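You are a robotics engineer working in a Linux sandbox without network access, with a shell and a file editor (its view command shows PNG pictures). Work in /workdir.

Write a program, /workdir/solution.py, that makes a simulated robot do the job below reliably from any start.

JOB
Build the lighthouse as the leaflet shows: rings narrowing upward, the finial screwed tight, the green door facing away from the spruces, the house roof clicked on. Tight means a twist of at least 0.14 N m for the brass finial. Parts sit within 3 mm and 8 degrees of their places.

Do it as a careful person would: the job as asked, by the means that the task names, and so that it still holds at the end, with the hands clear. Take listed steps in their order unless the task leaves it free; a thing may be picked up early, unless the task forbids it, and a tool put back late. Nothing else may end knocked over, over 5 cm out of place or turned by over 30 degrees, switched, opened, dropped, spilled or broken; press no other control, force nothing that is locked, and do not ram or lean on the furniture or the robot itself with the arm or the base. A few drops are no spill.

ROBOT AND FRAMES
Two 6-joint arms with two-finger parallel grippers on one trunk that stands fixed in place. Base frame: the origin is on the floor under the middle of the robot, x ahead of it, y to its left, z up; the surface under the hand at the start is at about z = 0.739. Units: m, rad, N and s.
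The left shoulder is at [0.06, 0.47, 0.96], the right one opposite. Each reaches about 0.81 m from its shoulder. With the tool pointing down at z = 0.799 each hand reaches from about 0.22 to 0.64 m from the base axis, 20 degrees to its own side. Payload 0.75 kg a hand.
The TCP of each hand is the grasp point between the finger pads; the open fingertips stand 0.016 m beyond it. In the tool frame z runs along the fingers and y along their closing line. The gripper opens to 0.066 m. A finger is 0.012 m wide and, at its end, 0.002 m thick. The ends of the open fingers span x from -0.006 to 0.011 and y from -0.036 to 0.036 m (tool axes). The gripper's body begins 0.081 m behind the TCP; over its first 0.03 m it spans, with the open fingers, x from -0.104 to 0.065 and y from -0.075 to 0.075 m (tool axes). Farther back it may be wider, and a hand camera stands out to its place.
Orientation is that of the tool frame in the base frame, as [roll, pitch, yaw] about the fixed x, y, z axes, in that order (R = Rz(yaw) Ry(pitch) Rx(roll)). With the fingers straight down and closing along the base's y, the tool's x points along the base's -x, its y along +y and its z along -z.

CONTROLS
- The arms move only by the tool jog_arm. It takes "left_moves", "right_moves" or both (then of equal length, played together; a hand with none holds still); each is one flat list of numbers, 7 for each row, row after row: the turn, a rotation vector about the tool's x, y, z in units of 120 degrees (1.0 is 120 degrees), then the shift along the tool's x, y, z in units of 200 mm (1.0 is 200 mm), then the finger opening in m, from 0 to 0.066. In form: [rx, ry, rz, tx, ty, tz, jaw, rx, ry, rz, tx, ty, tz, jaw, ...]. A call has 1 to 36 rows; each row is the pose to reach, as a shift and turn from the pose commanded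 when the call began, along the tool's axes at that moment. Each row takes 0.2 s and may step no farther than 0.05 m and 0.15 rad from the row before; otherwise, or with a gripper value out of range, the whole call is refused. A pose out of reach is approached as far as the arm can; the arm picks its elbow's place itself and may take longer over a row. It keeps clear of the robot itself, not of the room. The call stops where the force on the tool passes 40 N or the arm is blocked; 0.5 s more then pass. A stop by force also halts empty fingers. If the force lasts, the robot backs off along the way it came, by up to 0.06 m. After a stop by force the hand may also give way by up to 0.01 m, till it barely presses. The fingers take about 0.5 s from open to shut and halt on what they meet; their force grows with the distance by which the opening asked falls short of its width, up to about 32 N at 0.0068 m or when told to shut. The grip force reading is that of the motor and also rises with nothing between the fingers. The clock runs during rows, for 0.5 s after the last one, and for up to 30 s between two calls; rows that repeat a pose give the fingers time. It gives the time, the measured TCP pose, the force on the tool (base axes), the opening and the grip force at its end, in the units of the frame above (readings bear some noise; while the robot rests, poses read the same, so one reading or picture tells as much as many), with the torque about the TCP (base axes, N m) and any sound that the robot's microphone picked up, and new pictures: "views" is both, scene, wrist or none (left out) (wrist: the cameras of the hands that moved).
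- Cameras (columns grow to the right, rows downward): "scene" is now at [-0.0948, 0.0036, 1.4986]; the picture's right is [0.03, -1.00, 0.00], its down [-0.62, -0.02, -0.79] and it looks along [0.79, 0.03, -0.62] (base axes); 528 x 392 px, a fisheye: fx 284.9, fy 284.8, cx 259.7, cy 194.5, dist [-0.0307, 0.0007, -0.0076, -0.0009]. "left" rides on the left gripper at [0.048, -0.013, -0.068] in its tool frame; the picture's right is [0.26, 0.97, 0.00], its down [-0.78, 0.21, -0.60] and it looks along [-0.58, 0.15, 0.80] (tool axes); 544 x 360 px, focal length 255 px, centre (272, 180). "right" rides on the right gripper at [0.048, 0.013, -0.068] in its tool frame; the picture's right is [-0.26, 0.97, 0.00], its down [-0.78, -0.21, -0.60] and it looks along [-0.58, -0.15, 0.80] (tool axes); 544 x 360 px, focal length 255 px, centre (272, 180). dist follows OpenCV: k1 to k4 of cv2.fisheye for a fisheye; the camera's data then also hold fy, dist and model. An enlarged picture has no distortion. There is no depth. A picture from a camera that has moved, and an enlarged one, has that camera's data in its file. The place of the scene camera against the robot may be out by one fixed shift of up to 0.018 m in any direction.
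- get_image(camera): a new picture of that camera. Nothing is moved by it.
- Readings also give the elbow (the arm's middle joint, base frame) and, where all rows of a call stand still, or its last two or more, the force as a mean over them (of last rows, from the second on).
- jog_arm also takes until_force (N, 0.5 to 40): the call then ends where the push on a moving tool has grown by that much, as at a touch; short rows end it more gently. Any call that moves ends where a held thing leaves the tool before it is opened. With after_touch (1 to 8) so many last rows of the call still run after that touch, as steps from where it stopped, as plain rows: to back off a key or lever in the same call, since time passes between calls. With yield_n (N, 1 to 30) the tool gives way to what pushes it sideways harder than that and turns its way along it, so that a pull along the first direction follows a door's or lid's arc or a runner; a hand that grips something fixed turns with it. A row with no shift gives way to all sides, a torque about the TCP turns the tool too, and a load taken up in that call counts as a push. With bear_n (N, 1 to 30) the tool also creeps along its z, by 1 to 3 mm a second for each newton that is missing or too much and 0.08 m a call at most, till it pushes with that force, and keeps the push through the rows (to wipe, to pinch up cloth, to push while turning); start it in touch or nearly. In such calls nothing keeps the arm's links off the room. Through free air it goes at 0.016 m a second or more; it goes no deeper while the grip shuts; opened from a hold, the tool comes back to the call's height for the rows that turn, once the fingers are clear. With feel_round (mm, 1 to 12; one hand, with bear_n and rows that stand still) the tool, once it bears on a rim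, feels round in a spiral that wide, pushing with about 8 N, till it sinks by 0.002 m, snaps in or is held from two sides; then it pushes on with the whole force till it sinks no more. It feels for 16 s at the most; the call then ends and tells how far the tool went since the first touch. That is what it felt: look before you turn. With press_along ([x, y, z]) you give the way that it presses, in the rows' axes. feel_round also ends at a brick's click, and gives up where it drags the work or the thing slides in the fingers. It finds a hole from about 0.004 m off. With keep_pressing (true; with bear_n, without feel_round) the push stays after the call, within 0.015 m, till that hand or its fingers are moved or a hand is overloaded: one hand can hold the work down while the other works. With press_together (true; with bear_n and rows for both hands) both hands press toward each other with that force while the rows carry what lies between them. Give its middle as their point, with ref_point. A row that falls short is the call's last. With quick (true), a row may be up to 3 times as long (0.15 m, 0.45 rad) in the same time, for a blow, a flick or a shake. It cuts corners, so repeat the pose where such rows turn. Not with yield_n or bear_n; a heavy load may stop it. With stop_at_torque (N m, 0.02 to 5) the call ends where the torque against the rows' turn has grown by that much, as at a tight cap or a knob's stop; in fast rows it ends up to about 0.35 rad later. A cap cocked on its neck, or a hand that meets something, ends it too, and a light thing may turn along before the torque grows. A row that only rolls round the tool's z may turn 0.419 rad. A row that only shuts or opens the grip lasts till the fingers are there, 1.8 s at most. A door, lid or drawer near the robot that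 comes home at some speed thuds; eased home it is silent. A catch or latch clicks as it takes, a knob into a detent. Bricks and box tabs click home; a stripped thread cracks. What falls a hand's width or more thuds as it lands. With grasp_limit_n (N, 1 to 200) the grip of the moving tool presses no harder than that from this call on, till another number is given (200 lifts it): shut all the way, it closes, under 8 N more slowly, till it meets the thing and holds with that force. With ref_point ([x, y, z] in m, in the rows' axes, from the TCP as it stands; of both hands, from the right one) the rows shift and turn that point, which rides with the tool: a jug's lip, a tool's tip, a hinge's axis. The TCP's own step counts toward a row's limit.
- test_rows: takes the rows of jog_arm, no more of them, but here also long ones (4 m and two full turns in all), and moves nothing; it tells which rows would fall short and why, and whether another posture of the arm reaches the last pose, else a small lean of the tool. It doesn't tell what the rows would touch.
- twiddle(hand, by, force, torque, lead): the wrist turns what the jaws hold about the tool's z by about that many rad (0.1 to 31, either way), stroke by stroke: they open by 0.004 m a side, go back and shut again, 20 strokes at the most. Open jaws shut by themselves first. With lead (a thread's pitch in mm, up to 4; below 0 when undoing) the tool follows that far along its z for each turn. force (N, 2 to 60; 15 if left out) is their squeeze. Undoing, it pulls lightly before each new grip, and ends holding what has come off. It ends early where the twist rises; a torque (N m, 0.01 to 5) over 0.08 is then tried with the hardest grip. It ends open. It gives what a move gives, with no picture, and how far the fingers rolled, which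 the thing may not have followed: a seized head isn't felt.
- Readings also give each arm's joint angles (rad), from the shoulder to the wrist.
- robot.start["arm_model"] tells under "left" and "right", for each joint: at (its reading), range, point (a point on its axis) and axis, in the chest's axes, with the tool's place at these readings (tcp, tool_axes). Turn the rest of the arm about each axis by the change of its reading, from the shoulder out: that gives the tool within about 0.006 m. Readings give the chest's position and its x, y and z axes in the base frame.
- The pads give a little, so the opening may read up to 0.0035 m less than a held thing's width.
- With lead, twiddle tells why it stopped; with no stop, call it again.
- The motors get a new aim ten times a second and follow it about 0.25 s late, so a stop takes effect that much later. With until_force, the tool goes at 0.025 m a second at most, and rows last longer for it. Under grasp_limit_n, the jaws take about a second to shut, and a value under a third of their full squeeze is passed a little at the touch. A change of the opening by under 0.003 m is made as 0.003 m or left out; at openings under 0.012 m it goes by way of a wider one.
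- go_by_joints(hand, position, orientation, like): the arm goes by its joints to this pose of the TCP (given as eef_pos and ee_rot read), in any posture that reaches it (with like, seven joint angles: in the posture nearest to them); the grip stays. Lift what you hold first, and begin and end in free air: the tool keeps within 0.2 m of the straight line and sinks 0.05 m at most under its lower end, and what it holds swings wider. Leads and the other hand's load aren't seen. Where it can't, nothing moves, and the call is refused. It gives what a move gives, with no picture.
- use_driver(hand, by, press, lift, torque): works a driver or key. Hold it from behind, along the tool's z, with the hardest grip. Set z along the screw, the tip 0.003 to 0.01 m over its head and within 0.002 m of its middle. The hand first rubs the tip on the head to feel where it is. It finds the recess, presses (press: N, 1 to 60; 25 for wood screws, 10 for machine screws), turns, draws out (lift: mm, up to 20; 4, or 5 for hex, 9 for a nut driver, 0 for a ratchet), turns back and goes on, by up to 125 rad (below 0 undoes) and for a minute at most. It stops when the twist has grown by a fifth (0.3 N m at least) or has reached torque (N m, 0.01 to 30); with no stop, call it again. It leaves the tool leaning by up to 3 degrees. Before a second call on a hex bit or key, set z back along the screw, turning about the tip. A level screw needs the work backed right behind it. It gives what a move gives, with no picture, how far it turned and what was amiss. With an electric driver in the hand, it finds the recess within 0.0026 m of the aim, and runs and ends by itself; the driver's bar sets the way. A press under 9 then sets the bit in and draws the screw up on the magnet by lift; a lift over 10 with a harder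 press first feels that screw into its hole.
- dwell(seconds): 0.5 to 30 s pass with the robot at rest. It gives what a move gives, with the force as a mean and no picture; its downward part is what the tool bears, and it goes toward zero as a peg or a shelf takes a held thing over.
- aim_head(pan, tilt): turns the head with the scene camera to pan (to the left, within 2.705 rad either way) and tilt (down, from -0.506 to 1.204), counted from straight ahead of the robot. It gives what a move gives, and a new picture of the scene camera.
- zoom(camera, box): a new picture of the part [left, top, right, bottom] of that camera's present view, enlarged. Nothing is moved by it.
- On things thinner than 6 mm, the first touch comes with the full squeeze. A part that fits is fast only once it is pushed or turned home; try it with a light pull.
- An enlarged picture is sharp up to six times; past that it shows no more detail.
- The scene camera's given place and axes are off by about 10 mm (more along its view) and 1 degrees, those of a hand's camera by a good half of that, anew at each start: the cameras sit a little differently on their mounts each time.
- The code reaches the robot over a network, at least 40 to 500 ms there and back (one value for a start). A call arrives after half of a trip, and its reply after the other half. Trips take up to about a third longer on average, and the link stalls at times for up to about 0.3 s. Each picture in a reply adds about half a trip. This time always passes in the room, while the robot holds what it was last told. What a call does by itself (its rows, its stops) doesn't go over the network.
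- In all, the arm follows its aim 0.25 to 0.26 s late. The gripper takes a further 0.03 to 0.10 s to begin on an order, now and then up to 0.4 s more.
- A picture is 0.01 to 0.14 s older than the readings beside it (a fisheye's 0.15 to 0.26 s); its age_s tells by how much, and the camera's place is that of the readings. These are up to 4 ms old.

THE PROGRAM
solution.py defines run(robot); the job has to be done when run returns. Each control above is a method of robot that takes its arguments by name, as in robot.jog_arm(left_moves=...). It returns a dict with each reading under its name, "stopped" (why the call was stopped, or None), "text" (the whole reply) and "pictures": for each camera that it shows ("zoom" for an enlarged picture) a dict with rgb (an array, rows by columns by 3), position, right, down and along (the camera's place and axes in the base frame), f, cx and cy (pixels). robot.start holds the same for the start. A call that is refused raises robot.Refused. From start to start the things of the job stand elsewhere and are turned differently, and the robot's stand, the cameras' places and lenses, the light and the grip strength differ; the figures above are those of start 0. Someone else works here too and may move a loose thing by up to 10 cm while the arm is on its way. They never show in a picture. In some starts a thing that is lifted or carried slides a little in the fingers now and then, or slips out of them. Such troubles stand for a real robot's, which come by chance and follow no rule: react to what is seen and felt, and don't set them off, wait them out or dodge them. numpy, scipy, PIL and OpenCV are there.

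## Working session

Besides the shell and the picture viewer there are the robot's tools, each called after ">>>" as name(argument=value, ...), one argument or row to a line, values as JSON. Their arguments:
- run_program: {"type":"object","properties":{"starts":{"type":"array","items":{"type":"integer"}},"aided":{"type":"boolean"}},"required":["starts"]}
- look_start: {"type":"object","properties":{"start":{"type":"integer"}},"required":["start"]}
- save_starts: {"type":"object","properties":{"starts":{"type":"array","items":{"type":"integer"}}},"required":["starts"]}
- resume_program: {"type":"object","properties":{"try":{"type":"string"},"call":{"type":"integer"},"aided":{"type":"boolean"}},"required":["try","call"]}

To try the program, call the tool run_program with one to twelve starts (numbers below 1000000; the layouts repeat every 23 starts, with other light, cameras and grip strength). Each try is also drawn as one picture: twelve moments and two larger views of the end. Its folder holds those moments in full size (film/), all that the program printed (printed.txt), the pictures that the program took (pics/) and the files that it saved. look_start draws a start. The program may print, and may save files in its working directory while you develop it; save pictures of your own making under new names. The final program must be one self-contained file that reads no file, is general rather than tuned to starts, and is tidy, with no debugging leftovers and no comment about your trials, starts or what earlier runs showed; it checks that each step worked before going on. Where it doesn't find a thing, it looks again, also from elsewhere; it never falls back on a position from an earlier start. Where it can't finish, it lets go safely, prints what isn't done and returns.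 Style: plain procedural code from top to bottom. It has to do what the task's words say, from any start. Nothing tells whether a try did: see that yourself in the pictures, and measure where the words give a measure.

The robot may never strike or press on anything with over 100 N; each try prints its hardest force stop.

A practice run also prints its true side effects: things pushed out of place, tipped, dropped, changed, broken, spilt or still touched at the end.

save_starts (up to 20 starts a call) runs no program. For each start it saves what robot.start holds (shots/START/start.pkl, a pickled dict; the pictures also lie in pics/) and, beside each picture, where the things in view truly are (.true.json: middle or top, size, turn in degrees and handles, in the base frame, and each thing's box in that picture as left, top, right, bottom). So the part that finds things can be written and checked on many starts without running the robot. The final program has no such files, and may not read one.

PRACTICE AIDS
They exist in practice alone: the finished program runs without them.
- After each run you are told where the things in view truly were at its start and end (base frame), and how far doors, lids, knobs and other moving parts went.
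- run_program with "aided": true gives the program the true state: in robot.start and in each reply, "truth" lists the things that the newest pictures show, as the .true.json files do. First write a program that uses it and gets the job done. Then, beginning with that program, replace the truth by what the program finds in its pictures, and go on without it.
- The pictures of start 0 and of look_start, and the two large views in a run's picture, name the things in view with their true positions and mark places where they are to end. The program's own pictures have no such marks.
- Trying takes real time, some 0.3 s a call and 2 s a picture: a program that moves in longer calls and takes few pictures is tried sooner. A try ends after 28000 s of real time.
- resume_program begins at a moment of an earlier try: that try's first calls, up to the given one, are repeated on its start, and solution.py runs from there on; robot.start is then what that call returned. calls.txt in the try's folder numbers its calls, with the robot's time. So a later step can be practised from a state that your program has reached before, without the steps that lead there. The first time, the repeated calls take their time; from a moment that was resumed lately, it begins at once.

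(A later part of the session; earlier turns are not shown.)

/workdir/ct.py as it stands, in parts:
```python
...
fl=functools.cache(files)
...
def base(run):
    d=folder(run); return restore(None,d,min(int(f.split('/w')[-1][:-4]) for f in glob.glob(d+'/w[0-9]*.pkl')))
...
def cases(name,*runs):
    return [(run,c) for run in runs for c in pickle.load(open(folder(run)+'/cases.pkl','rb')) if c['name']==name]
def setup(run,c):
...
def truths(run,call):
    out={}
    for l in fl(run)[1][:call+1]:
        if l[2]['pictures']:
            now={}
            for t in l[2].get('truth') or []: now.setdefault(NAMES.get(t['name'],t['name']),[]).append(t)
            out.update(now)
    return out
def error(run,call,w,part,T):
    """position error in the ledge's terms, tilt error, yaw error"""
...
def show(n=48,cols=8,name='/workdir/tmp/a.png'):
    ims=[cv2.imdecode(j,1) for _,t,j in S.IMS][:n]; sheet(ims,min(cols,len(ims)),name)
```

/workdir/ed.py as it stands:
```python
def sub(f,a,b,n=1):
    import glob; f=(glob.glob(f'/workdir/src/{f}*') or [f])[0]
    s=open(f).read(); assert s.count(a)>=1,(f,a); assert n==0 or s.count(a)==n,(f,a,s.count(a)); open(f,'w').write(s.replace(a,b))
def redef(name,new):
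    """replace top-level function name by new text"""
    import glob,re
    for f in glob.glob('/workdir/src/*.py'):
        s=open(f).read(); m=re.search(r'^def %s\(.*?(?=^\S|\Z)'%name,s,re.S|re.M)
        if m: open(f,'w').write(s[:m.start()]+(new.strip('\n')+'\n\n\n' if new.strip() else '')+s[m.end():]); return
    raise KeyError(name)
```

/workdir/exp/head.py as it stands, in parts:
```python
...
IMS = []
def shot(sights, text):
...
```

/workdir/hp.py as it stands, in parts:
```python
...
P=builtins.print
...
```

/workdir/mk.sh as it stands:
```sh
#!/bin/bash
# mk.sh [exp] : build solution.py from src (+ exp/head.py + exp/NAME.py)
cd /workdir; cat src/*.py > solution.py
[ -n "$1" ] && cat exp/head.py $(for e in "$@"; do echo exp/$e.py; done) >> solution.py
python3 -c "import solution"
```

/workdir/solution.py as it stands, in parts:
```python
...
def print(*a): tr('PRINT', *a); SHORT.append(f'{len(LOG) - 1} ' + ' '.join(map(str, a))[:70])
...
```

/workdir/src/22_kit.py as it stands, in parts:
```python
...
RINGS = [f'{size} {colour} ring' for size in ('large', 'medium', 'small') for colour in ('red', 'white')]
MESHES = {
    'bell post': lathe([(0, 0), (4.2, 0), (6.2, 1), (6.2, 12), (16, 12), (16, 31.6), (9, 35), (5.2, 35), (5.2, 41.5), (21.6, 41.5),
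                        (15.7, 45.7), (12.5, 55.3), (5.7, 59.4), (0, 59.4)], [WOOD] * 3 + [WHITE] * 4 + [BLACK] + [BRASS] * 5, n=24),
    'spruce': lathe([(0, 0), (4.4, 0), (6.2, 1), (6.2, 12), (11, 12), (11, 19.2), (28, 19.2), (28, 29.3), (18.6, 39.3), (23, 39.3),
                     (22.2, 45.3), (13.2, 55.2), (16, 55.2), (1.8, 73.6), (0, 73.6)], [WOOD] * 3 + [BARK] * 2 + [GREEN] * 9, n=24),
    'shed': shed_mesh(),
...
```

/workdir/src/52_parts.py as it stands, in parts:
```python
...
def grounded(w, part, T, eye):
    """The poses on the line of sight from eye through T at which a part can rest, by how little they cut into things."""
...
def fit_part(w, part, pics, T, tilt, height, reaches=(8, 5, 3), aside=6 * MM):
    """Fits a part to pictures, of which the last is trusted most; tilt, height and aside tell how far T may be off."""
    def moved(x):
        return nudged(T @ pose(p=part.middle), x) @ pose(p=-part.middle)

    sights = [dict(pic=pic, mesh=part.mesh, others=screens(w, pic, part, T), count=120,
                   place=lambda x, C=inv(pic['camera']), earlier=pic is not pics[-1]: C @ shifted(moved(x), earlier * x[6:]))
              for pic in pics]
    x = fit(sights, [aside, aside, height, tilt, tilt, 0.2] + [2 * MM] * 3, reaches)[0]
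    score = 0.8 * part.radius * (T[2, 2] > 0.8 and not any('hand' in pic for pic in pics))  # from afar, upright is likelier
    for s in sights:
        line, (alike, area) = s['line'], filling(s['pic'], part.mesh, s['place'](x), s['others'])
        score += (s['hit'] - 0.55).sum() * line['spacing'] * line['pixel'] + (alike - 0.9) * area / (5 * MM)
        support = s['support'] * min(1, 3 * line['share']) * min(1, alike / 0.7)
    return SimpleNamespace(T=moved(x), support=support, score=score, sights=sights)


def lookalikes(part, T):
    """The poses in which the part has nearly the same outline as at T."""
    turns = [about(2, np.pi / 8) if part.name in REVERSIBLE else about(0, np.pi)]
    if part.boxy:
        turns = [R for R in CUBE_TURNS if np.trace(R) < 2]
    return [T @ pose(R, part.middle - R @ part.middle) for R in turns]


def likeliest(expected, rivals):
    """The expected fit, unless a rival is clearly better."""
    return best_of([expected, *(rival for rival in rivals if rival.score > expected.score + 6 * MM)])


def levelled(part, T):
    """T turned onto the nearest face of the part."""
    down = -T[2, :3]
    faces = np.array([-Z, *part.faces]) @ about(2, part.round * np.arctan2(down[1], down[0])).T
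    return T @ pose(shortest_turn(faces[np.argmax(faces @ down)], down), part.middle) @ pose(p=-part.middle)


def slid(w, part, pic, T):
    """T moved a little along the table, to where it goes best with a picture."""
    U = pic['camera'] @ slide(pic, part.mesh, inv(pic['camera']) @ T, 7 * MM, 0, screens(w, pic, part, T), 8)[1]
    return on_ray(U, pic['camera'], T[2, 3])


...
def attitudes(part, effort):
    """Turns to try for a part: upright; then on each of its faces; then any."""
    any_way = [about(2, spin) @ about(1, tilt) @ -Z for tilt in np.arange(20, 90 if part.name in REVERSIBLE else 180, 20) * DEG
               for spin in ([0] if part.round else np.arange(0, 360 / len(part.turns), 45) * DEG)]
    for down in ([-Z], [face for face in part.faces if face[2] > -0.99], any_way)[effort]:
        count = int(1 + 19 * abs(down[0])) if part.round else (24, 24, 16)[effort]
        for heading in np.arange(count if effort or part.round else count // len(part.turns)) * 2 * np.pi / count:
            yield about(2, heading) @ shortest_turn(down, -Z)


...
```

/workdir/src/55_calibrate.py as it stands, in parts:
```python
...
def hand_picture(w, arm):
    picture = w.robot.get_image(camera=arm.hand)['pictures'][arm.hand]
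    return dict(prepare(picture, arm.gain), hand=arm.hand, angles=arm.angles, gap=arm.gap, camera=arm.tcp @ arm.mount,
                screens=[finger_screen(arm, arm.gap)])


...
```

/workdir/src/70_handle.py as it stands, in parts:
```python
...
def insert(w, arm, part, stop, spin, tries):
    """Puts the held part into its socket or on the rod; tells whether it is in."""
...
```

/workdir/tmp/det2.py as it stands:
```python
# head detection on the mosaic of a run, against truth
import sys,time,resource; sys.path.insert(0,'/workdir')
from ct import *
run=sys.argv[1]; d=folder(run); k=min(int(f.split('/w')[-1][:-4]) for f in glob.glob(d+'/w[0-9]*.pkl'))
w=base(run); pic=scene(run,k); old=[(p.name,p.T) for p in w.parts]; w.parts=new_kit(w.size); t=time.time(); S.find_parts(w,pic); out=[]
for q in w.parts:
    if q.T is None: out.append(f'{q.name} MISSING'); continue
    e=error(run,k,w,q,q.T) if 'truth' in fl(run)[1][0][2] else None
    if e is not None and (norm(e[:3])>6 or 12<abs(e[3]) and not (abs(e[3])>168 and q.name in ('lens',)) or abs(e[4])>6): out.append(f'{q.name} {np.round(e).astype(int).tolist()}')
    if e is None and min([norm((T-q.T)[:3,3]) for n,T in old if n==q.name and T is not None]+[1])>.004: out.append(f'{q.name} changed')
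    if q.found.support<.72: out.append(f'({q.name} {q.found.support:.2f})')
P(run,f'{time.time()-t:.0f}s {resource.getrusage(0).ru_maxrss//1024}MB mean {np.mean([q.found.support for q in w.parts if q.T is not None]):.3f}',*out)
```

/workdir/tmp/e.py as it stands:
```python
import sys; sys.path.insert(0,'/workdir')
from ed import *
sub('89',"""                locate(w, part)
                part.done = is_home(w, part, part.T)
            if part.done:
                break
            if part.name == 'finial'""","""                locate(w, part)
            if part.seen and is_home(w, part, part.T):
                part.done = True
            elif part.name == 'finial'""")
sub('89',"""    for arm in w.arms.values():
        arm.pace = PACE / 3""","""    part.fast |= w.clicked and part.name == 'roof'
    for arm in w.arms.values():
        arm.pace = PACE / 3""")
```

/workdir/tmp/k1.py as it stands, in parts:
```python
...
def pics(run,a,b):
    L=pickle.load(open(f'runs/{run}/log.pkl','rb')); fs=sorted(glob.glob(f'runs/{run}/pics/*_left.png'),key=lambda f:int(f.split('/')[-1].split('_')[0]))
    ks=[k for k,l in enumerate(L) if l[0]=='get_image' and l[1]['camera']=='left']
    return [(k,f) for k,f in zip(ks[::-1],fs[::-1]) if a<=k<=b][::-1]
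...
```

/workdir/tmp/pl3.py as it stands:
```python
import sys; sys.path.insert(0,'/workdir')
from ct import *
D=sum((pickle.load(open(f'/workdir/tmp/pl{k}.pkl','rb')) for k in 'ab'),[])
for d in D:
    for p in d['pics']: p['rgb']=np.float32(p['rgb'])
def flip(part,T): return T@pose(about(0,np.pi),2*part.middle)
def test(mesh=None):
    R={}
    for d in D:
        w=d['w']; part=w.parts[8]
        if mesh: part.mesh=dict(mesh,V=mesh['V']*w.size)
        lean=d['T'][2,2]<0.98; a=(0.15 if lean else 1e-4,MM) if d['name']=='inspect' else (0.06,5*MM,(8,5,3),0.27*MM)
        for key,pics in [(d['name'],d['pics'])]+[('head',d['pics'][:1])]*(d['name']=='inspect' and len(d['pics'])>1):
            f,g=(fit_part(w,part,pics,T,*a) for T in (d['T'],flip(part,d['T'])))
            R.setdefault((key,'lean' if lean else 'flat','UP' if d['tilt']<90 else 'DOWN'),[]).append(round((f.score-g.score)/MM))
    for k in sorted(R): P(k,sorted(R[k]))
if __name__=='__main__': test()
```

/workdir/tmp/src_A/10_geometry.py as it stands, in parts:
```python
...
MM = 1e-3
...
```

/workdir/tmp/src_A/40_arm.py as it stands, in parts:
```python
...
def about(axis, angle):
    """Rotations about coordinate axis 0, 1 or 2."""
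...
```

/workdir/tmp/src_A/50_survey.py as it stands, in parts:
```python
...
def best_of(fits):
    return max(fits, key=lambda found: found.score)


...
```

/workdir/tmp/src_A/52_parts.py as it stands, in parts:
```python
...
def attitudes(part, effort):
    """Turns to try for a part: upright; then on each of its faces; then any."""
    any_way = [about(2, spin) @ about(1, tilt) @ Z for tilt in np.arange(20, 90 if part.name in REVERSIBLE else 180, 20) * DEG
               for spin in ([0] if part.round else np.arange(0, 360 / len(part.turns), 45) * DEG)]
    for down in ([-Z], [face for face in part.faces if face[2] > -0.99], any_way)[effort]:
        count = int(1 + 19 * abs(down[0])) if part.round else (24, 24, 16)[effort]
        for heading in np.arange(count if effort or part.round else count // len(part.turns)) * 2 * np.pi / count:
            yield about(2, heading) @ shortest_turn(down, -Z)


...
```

View /workdir/tmp/a.png

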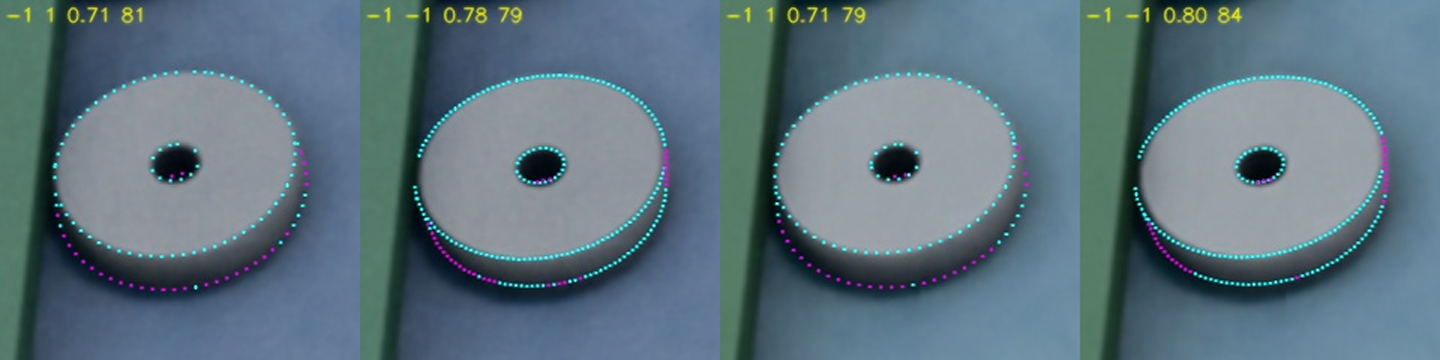

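```bash
cd /workdir && python - <<'E'
from ed import *
redef('refine','''
def refine(w, part, pics, T):
    """The resting pose near T that explains the pictures best; flat on a face, unless it clearly leans."""
    def best_near(guess, tilt, height):
        return best_of(fit_part(w, part, pics, V, tilt, height) for U in grounded(w, part, guess, eye)
                       for V in (U, slid(w, part, pics[-1], U)))

    eye = pics[0]['camera'][:3, 3]
    free = best_near(T, 0.15, MM)
    free = likeliest(free, (fit_part(w, part, pics, V, 0.15, MM) for U in lookalikes(part, free.T) for V in grounded(w, part, U, eye)))
    flat = best_near(levelled(part, free.T), 1e-4, 0.7 * MM)
    if flat.support > free.support - 0.04 and flat.score > 0.8 * free.score:
        return flat
    if part.name in ('plinth', *RINGS):  # a slight lean may only mimic the taper of the part the other way up
        flat = best_near(lookalikes(part, flat.T)[0], 1e-4, 0.7 * MM)
        if flat.support > 0.55 and flat.score > 0.85 * free.score:
            return flat
    return free
''')
E
./mk.sh full
cat > tmp/pl6.py <<'E'
import sys; sys.path.insert(0,'/workdir')
from ct import *
n=0
for run in sys.argv[1:]:
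    for _,c in cases('inspect',run):
        if not 8<=c['part']<=14: continue
        try:
            w,arm,part=setup(run,c); pics=[*part.seen,hand_picture(w,arm)]; tilt=truths(run,w.robot.k)[part.name][0]['tilt']
            for k,T in enumerate([part.T]+lookalikes(part,part.T)*(part.name=='plinth')):
                f=refine(w,part,pics,T); t=np.degrees(np.arccos(np.clip(f.T[2,2],-1,1))); t0=np.degrees(np.arccos(np.clip(T[2,2],-1,1))); n+=f.support>.5
                if f.support>0.5 and abs(t-tilt)>15: P(run,c['call'],part.name,'flipped prior'*k,f'from {t0:.0f} to {t:.0f} true {tilt} sup {f.support:.2f}')
        except Exception as x: P(run,c['call'],repr(x)[:60])
    base.cache_clear(); fl.cache_clear()
P(n,'cases')
E
R=($(ls runs/0{19,20,21,27,30,31,48}_*/cases.pkl | sed 's#runs/##;s#/cases.pkl##' | grep -v start29))
(timeout 570 python -u tmp/pl6.py ${R[@]:0:16} > tmp/c1.txt 2>&1 & timeout 570 python -u tmp/pl6.py ${R[@]:16} > tmp/c2.txt 2>&1; wait); cat tmp/c1.txt tmp/c2.txt | tail -30 | cut -c1-120
```

```text
147 cases
031_start39 444 plinth  from 0 to 180 true 0 sup 0.81
031_start39 444 plinth flipped prior from 180 to 180 true 0 sup 0.82
159 cases
```

```bash
cd /workdir && ls runs/0{19,20,21,27,28,29,30,31,48,51}_*/cases.pkl | sed 's#runs/##;s#/cases.pkl##' | grep -v start29 | sort -r | timeout 570 xargs -P2 -I{} sh -c 'python tmp/det2.py {} 2>&1 | tail -1' > tmp/det_all2.txt; wc -l tmp/det_all2.txt; sed -E 's/_start/_/; s/ [0-9]+s [0-9]+MB mean [0-9.]+//' tmp/det_all2.txt | awk 'NF>1' | cut -c1-150
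```

```text
37 tmp/det_all2.txt
051_1022 house [1, -1, 1, 0, -180]
048_27 small red ring [6, 2, 0, 0, 0]
031_39 (plinth 0.70)
031_38 large white ring [6, -3, 0, 0, 0]
030_44 medium red ring [-16, -7, 15, 0, 0]
030_43 shed [7, -1, -1, 0, 1] large white ring [-6, -2, -1, 0, 0] small red ring [-7, 1, 0, 0, 0]
030_37 spruce [1, 0, 1, -19, 0]
028_20 bell post changed spruce changed shed [6, 0, -1, 0, 1] large white ring [-20, -9, 16, 0, 0] small red ring [-5, 5, 1, -1, 0]
028_16 (plinth 0.69)
028_13 (spruce 0.71)
027_33 house [0, -1, -1, 0, 180] roof changed
```

```bash
cd /workdir && cat > tmp/pl7.py <<'E'
import sys; sys.path.insert(0,'/workdir')
from ct import *
run='031_start39'; c=next(c for _,c in cases('inspect',run) if c['call']==444)
w,arm,part=setup(run,c); pics=[*part.seen,hand_picture(w,arm)]; f0=S.fit_part; K=[]
def f(w,part,*a,**kw):
    r=f0(w,part,*a,**kw); K.append((a[2],r)); return r
S.fit_part=f; S.refine(w,part,pics,part.T)
P(len(pics),[(t,round(np.degrees(np.arccos(np.clip(r.T[2,2],-1,1)))),[round(float(s['support']),2) for s in r.sights],round(r.score/MM)) for t,r in K]); S.IMS.clear()
for up in (1,-1):
    r=best_of(r for _,r in K if r.T[2,2]*up>0); S.shot(r.sights,f'{up} {r.support:.2f} {r.score/MM:.0f}'); P(error(run,445,w,part,r.T))
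show(cols=4); im=cv2.imread('/workdir/tmp/a.png'); cv2.imwrite('/workdir/tmp/a.png',cv2.resize(im,None,fx=1.5,fy=1.5,interpolation=cv2.INTER_CUBIC))
E
python tmp/pl7.py 2>&1 | tail -4 | cut -c1-700
```

```text
2 [(0.15, 0, [0.72, 0.85], 111), (0.15, 0, [0.71, 0.84], 107), (0.15, 177, [0.78, 0.81], 124), (0.0001, 180, [0.71, 0.81], 104), (0.0001, 180, [0.71, 0.81], 104)]
[ 1.8 -1.5 -0.1  0.4 -0. ]
[  3.1  -4.   -1.9 177.5   0. ]
```

View /workdir/tmp/a.png

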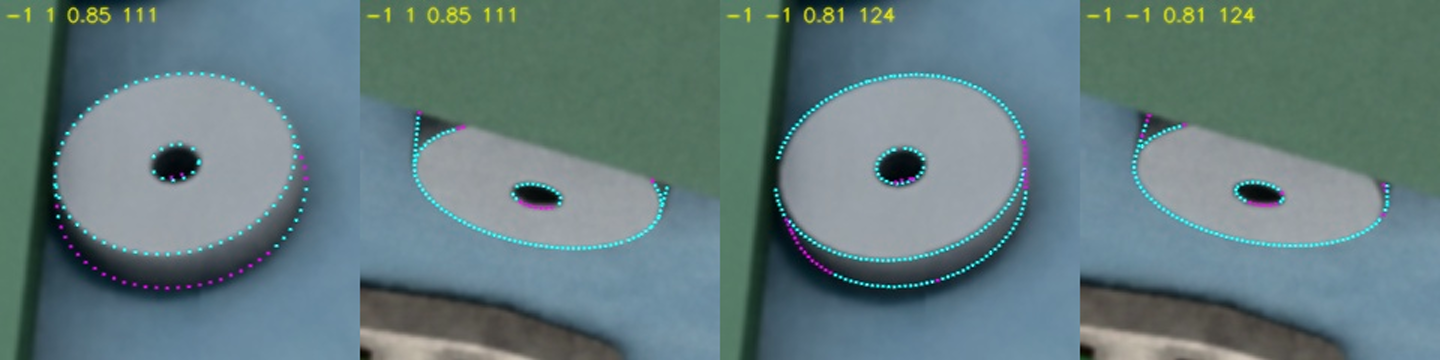

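```bash
cd /workdir && python - <<'E'
from ed import *
redef('refine','''
def refine(w, part, pics, T):
    """The resting pose near T that explains the pictures best; flat on a face, unless it clearly leans."""
    def best_near(guess, tilt, height):
        return best_of(fit_part(w, part, pics, V, tilt, height) for U in grounded(w, part, guess, eye)
                       for V in (U, slid(w, part, pics[-1], U)))

    eye = pics[0]['camera'][:3, 3]
    free = best_near(T, 0.15, MM)
    free = likeliest(free, (fit_part(w, part, pics, V, 0.15, MM) for U in lookalikes(part, free.T) for V in grounded(w, part, U, eye)))
    flat = best_near(levelled(part, free.T), 1e-4, 0.7 * MM)
    if part.name == 'plinth':  # a slight lean can mimic the taper that it has the other way up
        other = best_near(lookalikes(part, flat.T)[0], 1e-4, 0.7 * MM)
        if other.support > 0.55 and other.score > max(flat.score + 6 * MM, 0.85 * free.score):
            return other
    return flat if flat.support > free.support - 0.04 and flat.score > 0.8 * free.score else free
''')
s=open('src/52_parts.py').read()
if 'from afar, upright is likelier' in s:
    sub('52_parts',"""    score = 0.8 * part.radius * (T[2, 2] > 0.8 and not any('hand' in pic for pic in pics))  # from afar, upright is likelier
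""","""    # Upright is likelier where the way up hardly shows: from afar, and for the thin plinth.
    score = 0.8 * part.radius * (T[2, 2] > 0.5 if part.name == 'plinth' else T[2, 2] > 0.8 and not any('hand' in pic for pic in pics))
""")
E
./mk.sh full; sed -i "s/if not 8<=c\['part'\]<=14/if c['part']!=8/" tmp/pl6.py
R=($(ls runs/0{19,20,21,27,30,31,48}_*/cases.pkl | sed 's#runs/##;s#/cases.pkl##' | grep -v start29))
(timeout 300 python -u tmp/pl6.py ${R[@]:0:16} > tmp/c1.txt 2>&1 & timeout 300 python -u tmp/pl6.py ${R[@]:16} > tmp/c2.txt 2>&1; wait); cat tmp/c1.txt tmp/c2.txt | tail -30 | cut -c1-120
cat > tmp/pl4.py <<'E'
import sys; sys.path.insert(0,'/workdir/tmp')
from pl3 import *
test(MESHES['plinth'])
E
python tmp/pl4.py | cut -c1-70
echo 028_start16 031_start39 048_start64 030_start41 048_start65 030_start43 019_start0 019_start5 051_start1022 029_start18 | tr ' ' '\n' | xargs -P2 -I{} sh -c 'python tmp/det2.py {} 2>&1 | tail -1' | cut -c1-120
```

```text
34 cases
030_start41 485 plinth  from 35 to 33 true 152 sup 0.74
36 cases
('confirm', 'flat', 'DOWN') [-12, 17]
('confirm', 'flat', 'UP') [47, 56, 58, 58, 59, 60, 63, 64, 65, 65, 65,
('head', 'flat', 'UP') [43, 44, 46, 47, 49, 50, 50, 51, 55, 56, 59, 62
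('head', 'lean', 'DOWN') [18]
('head', 'lean', 'UP') [37, 42, 47, 49, 52, 53, 75, 81]
('inspect', 'flat', 'UP') [23, 47, 72, 82, 86, 87, 92, 94, 96, 96, 97,
('inspect', 'lean', 'DOWN') [-11]
('inspect', 'lean', 'UP') [35, 78, 79, 84, 84, 125, 138, 158]
028_start16 31s 387MB mean 0.875 (plinth 0.69)
031_start39 32s 411MB mean 0.878 (plinth 0.70)
048_start64 20s 410MB mean 0.910
030_start41 21s 420MB mean 0.906
048_start65 16s 422MB mean 0.902
030_start43 28s 410MB mean 0.893 shed [7, -1, -1, 0, 1] large white ring [-6, -2, -1, 0, 0] small red ring [-7, 1, 0, 0,
019_start0 17s 409MB mean 0.889
019_start5 22s 413MB mean 0.913
051_start1022 28s 397MB mean 0.898 house [1, -1, 1, 0, -180]
029_start18 19s 388MB mean 0.907
```

```bash
cd /workdir && cp tmp/src_A/52_parts.py src/52_parts.py && python - <<'E'
from ed import *
sub('52_parts','about(1, tilt) @ Z for','about(1, tilt) @ -Z for')
redef('refine','''
def refine(w, part, pics, T):
    """The resting pose near T that explains the pictures best; flat on a face, unless it clearly leans."""
    def best_near(guess, tilt, height):
        return best_of(fit_part(w, part, pics, V, tilt, height) for U in grounded(w, part, guess, eye)
                       for V in (U, slid(w, part, pics[-1], U)))

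    eye = pics[0]['camera'][:3, 3]
    free = best_near(T, 0.15, MM)
    free = likeliest(free, (fit_part(w, part, pics, V, 0.15, MM) for U in lookalikes(part, free.T) for V in grounded(w, part, U, eye)))
    flat = best_near(levelled(part, free.T), 1e-4, 0.7 * MM)
    if part.name == 'plinth' and abs(free.T[2, 2]) > 0.99:  # a slight lean can mimic the taper that it has the other way up
        other = best_near(lookalikes(part, flat.T)[0], 1e-4, 0.7 * MM)
        return max(flat, other, key=lambda found: found.score + 8 * MM * found.T[2, 2])
    return flat if flat.support > free.support - 0.04 and flat.score > 0.8 * free.score else free
''')
E
./mk.sh full
R=($(ls runs/0{19,20,21,27,30,31,48}_*/cases.pkl | sed 's#runs/##;s#/cases.pkl##' | grep -v start29))
(timeout 300 python -u tmp/pl6.py ${R[@]:0:16} > tmp/c1.txt 2>&1 & timeout 300 python -u tmp/pl6.py ${R[@]:16} > tmp/c2.txt 2>&1; wait); cat tmp/c1.txt tmp/c2.txt | tail -30 | cut -c1-120
echo 028_start16 031_start39 048_start64 030_start41 048_start65 030_start43 019_start0 019_start5 051_start1022 029_start18 030_start40 031_start63| tr ' ' '\n' | xargs -P2 -I{} sh -c 'python tmp/det2.py {} 2>&1 | tail -1' | cut -c1-120
```

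```text
34 cases
36 cases
028_start16 28s 388MB mean 0.875 (plinth 0.69)
031_start39 32s 412MB mean 0.878 (plinth 0.70)
048_start64 20s 410MB mean 0.910
030_start41 20s 420MB mean 0.906
048_start65 18s 414MB mean 0.902
030_start43 28s 418MB mean 0.893 shed [7, -1, -1, 0, 1] large white ring [-6, -2, -1, 0, 0] small red ring [-7, 1, 0, 0,
019_start0 18s 409MB mean 0.889
019_start5 23s 413MB mean 0.913
051_start1022 28s 397MB mean 0.898 house [1, -1, 1, 0, -180]
029_start18 21s 387MB mean 0.907
030_start40 18s 425MB mean 0.882
031_start63 16s 409MB mean 0.901
```

```bash
cd /workdir && cat mk.sh && ./mk.sh && cp solution.py tmp/final_b.py && wc solution.py && python -m pyflakes solution.py 2>&1 | head; grep -n -i -E "open\(|imwrite|\.save\(|pickle|truth|trial|layout|debug" solution.py | head -20
```

```text
#!/bin/bash
# mk.sh [exp] : build solution.py from src (+ exp/head.py + exp/NAME.py)
cd /workdir; cat src/*.py > solution.py
[ -n "$1" ] && cat exp/head.py $(for e in "$@"; do echo exp/$e.py; done) >> solution.py
python3 -c "import solution"
  2327  16090 114720 solution.py
python3.13: No module named pyflakes
```

```bash
cd /workdir; ls runs 2>/dev/null | tail -5; ls
```

```text
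050_start1023
051_start1018
051_start1019
051_start1022
051_start1023
aud.py
cp.py
ct.py
data
dev.py
dl.py
ed.py
end.py
exp
fin.py
fs.sh
hp.py
ims.py
keep.sh
last.py
lg.py
mims.py
mk.sh
mont.py
par.json
par.sh
pics
pics.py
rp.py
runs
sh.py
shapes_dev.py
shots
solution.py
src
st.py
start0
tl.py
tmp
tt.sh
```

```bash
cd /workdir; cat > tmp/unused.py <<'E'
import ast,re,collections
s=open('solution.py').read(); t=ast.parse(s)
names=collections.Counter(n.id for n in ast.walk(t) if isinstance(n,ast.Name) and isinstance(n.ctx,ast.Load))
for n in t.body:
    ds=[]
    if isinstance(n,(ast.FunctionDef,ast.ClassDef)): ds=[n.name]
    elif isinstance(n,ast.Assign): ds=[x.id for tg in n.targets for x in ast.walk(tg) if isinstance(x,ast.Name)]
    elif isinstance(n,(ast.Import,ast.ImportFrom)): ds=[(a.asname or a.name) for a in n.names]
    for d in ds:
        if not names[d]: print('unused',d)
import builtins
top={d for n in t.body for d in ([n.name] if isinstance(n,(ast.FunctionDef,ast.ClassDef)) else [x.id for x in ast.walk(n) if isinstance(x,ast.Name) and isinstance(x.ctx,ast.Store)] if not isinstance(n,(ast.Import,ast.ImportFrom)) else [(a.asname or a.name) for a in n.names])}
for f in t.body:
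    if isinstance(f,ast.FunctionDef):
        st={x.id for x in ast.walk(f) if isinstance(x,ast.Name) and isinstance(x.ctx,ast.Store)}
        args={a.arg for x in ast.walk(f) if isinstance(x,ast.arguments) for a in x.args+x.kwonlyargs+[y for y in (x.vararg,x.kwarg) if y]}
        inner={x.name for x in ast.walk(f) if isinstance(x,(ast.FunctionDef,ast.ExceptHandler)) and x.name}
        ld={x.id for x in ast.walk(f) if isinstance(x,ast.Name) and isinstance(x.ctx,ast.Load)}
        u=(st|args)-ld-{'_'}
        if u: print(f.name,'unused local',u)
        m=ld-st-args-inner-top-set(dir(builtins))
        if m: print(f.name,'undefined',m)
print(max(len(l) for l in s.splitlines()))
E
python tmp/unused.py; cat src/73_door.py src/89_world.py
```

```text
140
# ---------------------------------------------------------------- the green door

DOOR = np.array(list(itertools.product((-2.5, 0, 2.5), [-20.1], (10, 14, 18, 22)))) * MM


def turned_round(T):
    return T @ pose(about(2, np.pi))


def near_wall(w, house, pic, T):
    """The long wall nearer to a camera (1 front, -1 back), points where a door would be on it, and how squarely each is seen."""
    U = inv(pic['camera']) @ T
    side = np.sign(U[:3, 3] @ U[:3, 1])
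    points = apply(U, DOOR * [side, side, 1] * w.size)
    shown = np.maximum(side * unit(points) @ U[:3, 1], 0)
    for other in screens(w, pic, house, T):
        shown[hidden(points, *other)] = 0
    return side, points, shown


def door_verdict(w, house, pic):
    """1 if a picture shows that the door is on the wall where it is thought to be, -1 if on the other, 0 if it cannot tell."""
    found = fit_part(w, house, [pic], house.T, 0.02, 2 * MM)
    side, points, shown = near_wall(w, house, pic, found.T)
    green = tone(sample(pic['rgb'], pixels(pic, points[None]))[0])[0] < -0.4
    evidence = side * np.where(green, shown, -shown).mean()
    return np.sign(evidence) if abs(evidence) > 0.25 and found.support > 0.4 else 0


def wall_views(w, house):
    """Yields pictures of the house: from the head, then from wherever each hand sees a long wall best."""
    def prospect(q):
        pic = dict(camera=links(arm.hand, q)[0] @ arm.mount, screens=[finger_screen(arm, WIDE)])
        return near_wall(w, house, pic, house.T)[2].mean()

    middle = apply(house.T, house.middle)
    park_both(w)
    yield scene_picture(w, middle)
    for arm in sorted(w.arms.values(), key=lambda arm: norm(SHOULDER[arm.hand] - middle)):
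        park(w, other_arm(w, arm))
        arm.jaw = WIDE
        for distance in (0.2, 0.28):
            for q in sorted(view_poses(w, obstacles(w), arm, middle, distance, 0.03), key=prospect)[-1:]:
                travel(w, arm, q)
                yield hand_picture(w, arm)


def find_front(w, part):
    """Turns the known pose of the house round if its door proves to be on the other wall; tells whether the part's front is certain."""
    if part.name != 'house':
        return True
    verdict = next(filter(None, (door_verdict(w, part, pic) for pic in wall_views(w, part))), 0)
    if verdict < 0:
        part.T = turned_round(part.T)
    park_both(w)
    return verdict != 0


# ---------------------------------------------------------------- the job


def new_world(robot):
    w = SimpleNamespace(robot=robot, arms={hand: new_arm(hand, robot.start) for hand in HANDS}, table=0.739, furniture=None, parts=[],
                        clicked=False, turns=0, tows=0, lens=robot.start['pictures']['scene'])
    note(w, robot.start)
    return w


def recover(w, part):
    """Gently sets down or lets go of what a hand still holds, and takes both arms out of the way."""
    for arm in w.arms.values():
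        arm.pace = PACE / 3
        for attempt in range(4):
            try:
                note(w, w.robot.dwell(seconds=0.5))
                if arm.held is not None and arm.gap > 4 * MM and attempt < 2 and not is_threaded(w, part, arm.tcp @ arm.held):
                    put(w, arm, part, None)
                elif arm.jaw == 0:
                    let_go(w, arm, arm.release)
                park(w, arm)
                break
            except (Mishap, w.robot.Refused) as trouble:
                print(f'{arm.hand} arm: {trouble}')
        arm.pace = PACE
    watch_ledge(w)


def work_at(w, part):
    """Brings a part one stage nearer to sitting in its place."""
    if part.T is None:
        locate(w, part)
    if part.seen and find_front(w, part) and is_home(w, part, part.T):
        part.done = True
    elif part.name == 'roof' and sits(part, part.T, goal_of(w, part), 4.5 * MM, 10 * DEG):
        confirm(w, press_on(w, part), part)
    elif part.name == 'finial' and sits(part, part.T, goal_of(w, part), 0.015, np.inf):
        confirm(w, tighten(w, part), part)
    elif part.blocked and is_hemmed_in(w, part):
        sweep(w, part)
    else:
        arm, stop = take(w, part)
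        if put(w, arm, part, stop).seat is part and part.fast:
            confirm(w, arm, part)


def next_part(w):
    """The part that is due; where the order is free, one that could not be grasped waits for the others."""
    due = [part for part in w.parts if not part.done and part.tries < 12 and (part.base is None or part.base.done)]
    return min([part for part in due if part.name in ANY_ORDER] or due[:1], key=lambda part: part.blocked, default=None)


def build(w):
    """Mounts the parts that are not yet in place, in their order, and then looks the model over."""
    for part in w.parts:
        part.tries = 0
    while part := next_part(w):
        try:
            if tow := w.tows < 8 and tow_for(w):
                fetch_ledge(w, *tow)
            else:
                part.tries += 1
                work_at(w, part)
        except (Mishap, w.robot.Refused) as trouble:
            print(f'{part.name}: {trouble}')
            recover(w, part)
    watch_ledge(w)
    review(w, scene_picture(w))


def run(robot):
    w = new_world(robot)
    for _ in range(3):
        try:
            if not w.parts:
                get_bearings(w)
            if not all(part.done for part in w.parts):
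                build(w)
        except (Mishap, robot.Refused) as trouble:
            print(trouble)
        except Unsafe as trouble:
            print(trouble)
            break
    left = [part.name for part in w.parts if not part.done] if w.parts else ['all parts']
    print('Not in place or not fast: ' + ', '.join(left) if left else 'The lighthouse is built.')
```

```bash
cd /workdir && cmp solution.py tmp/final_b.py && echo same && ls runs | tail -3 && df -h . | tail -1 && ps aux --sort=-%cpu | head -4 | cut -c1-150
```

```text
same
051_start1019
051_start1022
051_start1023
/dev/vda        252G   11G   71G  13% /
USER       PID %CPU %MEM    VSZ   RSS TTY      STAT START   TIME COMMAND
root     10993  0.4  0.0      0     0 ?        I    Jan04   3:00 [kdamond.0]
root         1  0.3  0.3  67844 15436 ?        S<Ll Jan04   6:02 /process_api --firecracker-init --addr 0.0.0.0:2024 --max-ws-buffer-size 32768 --bloc
```

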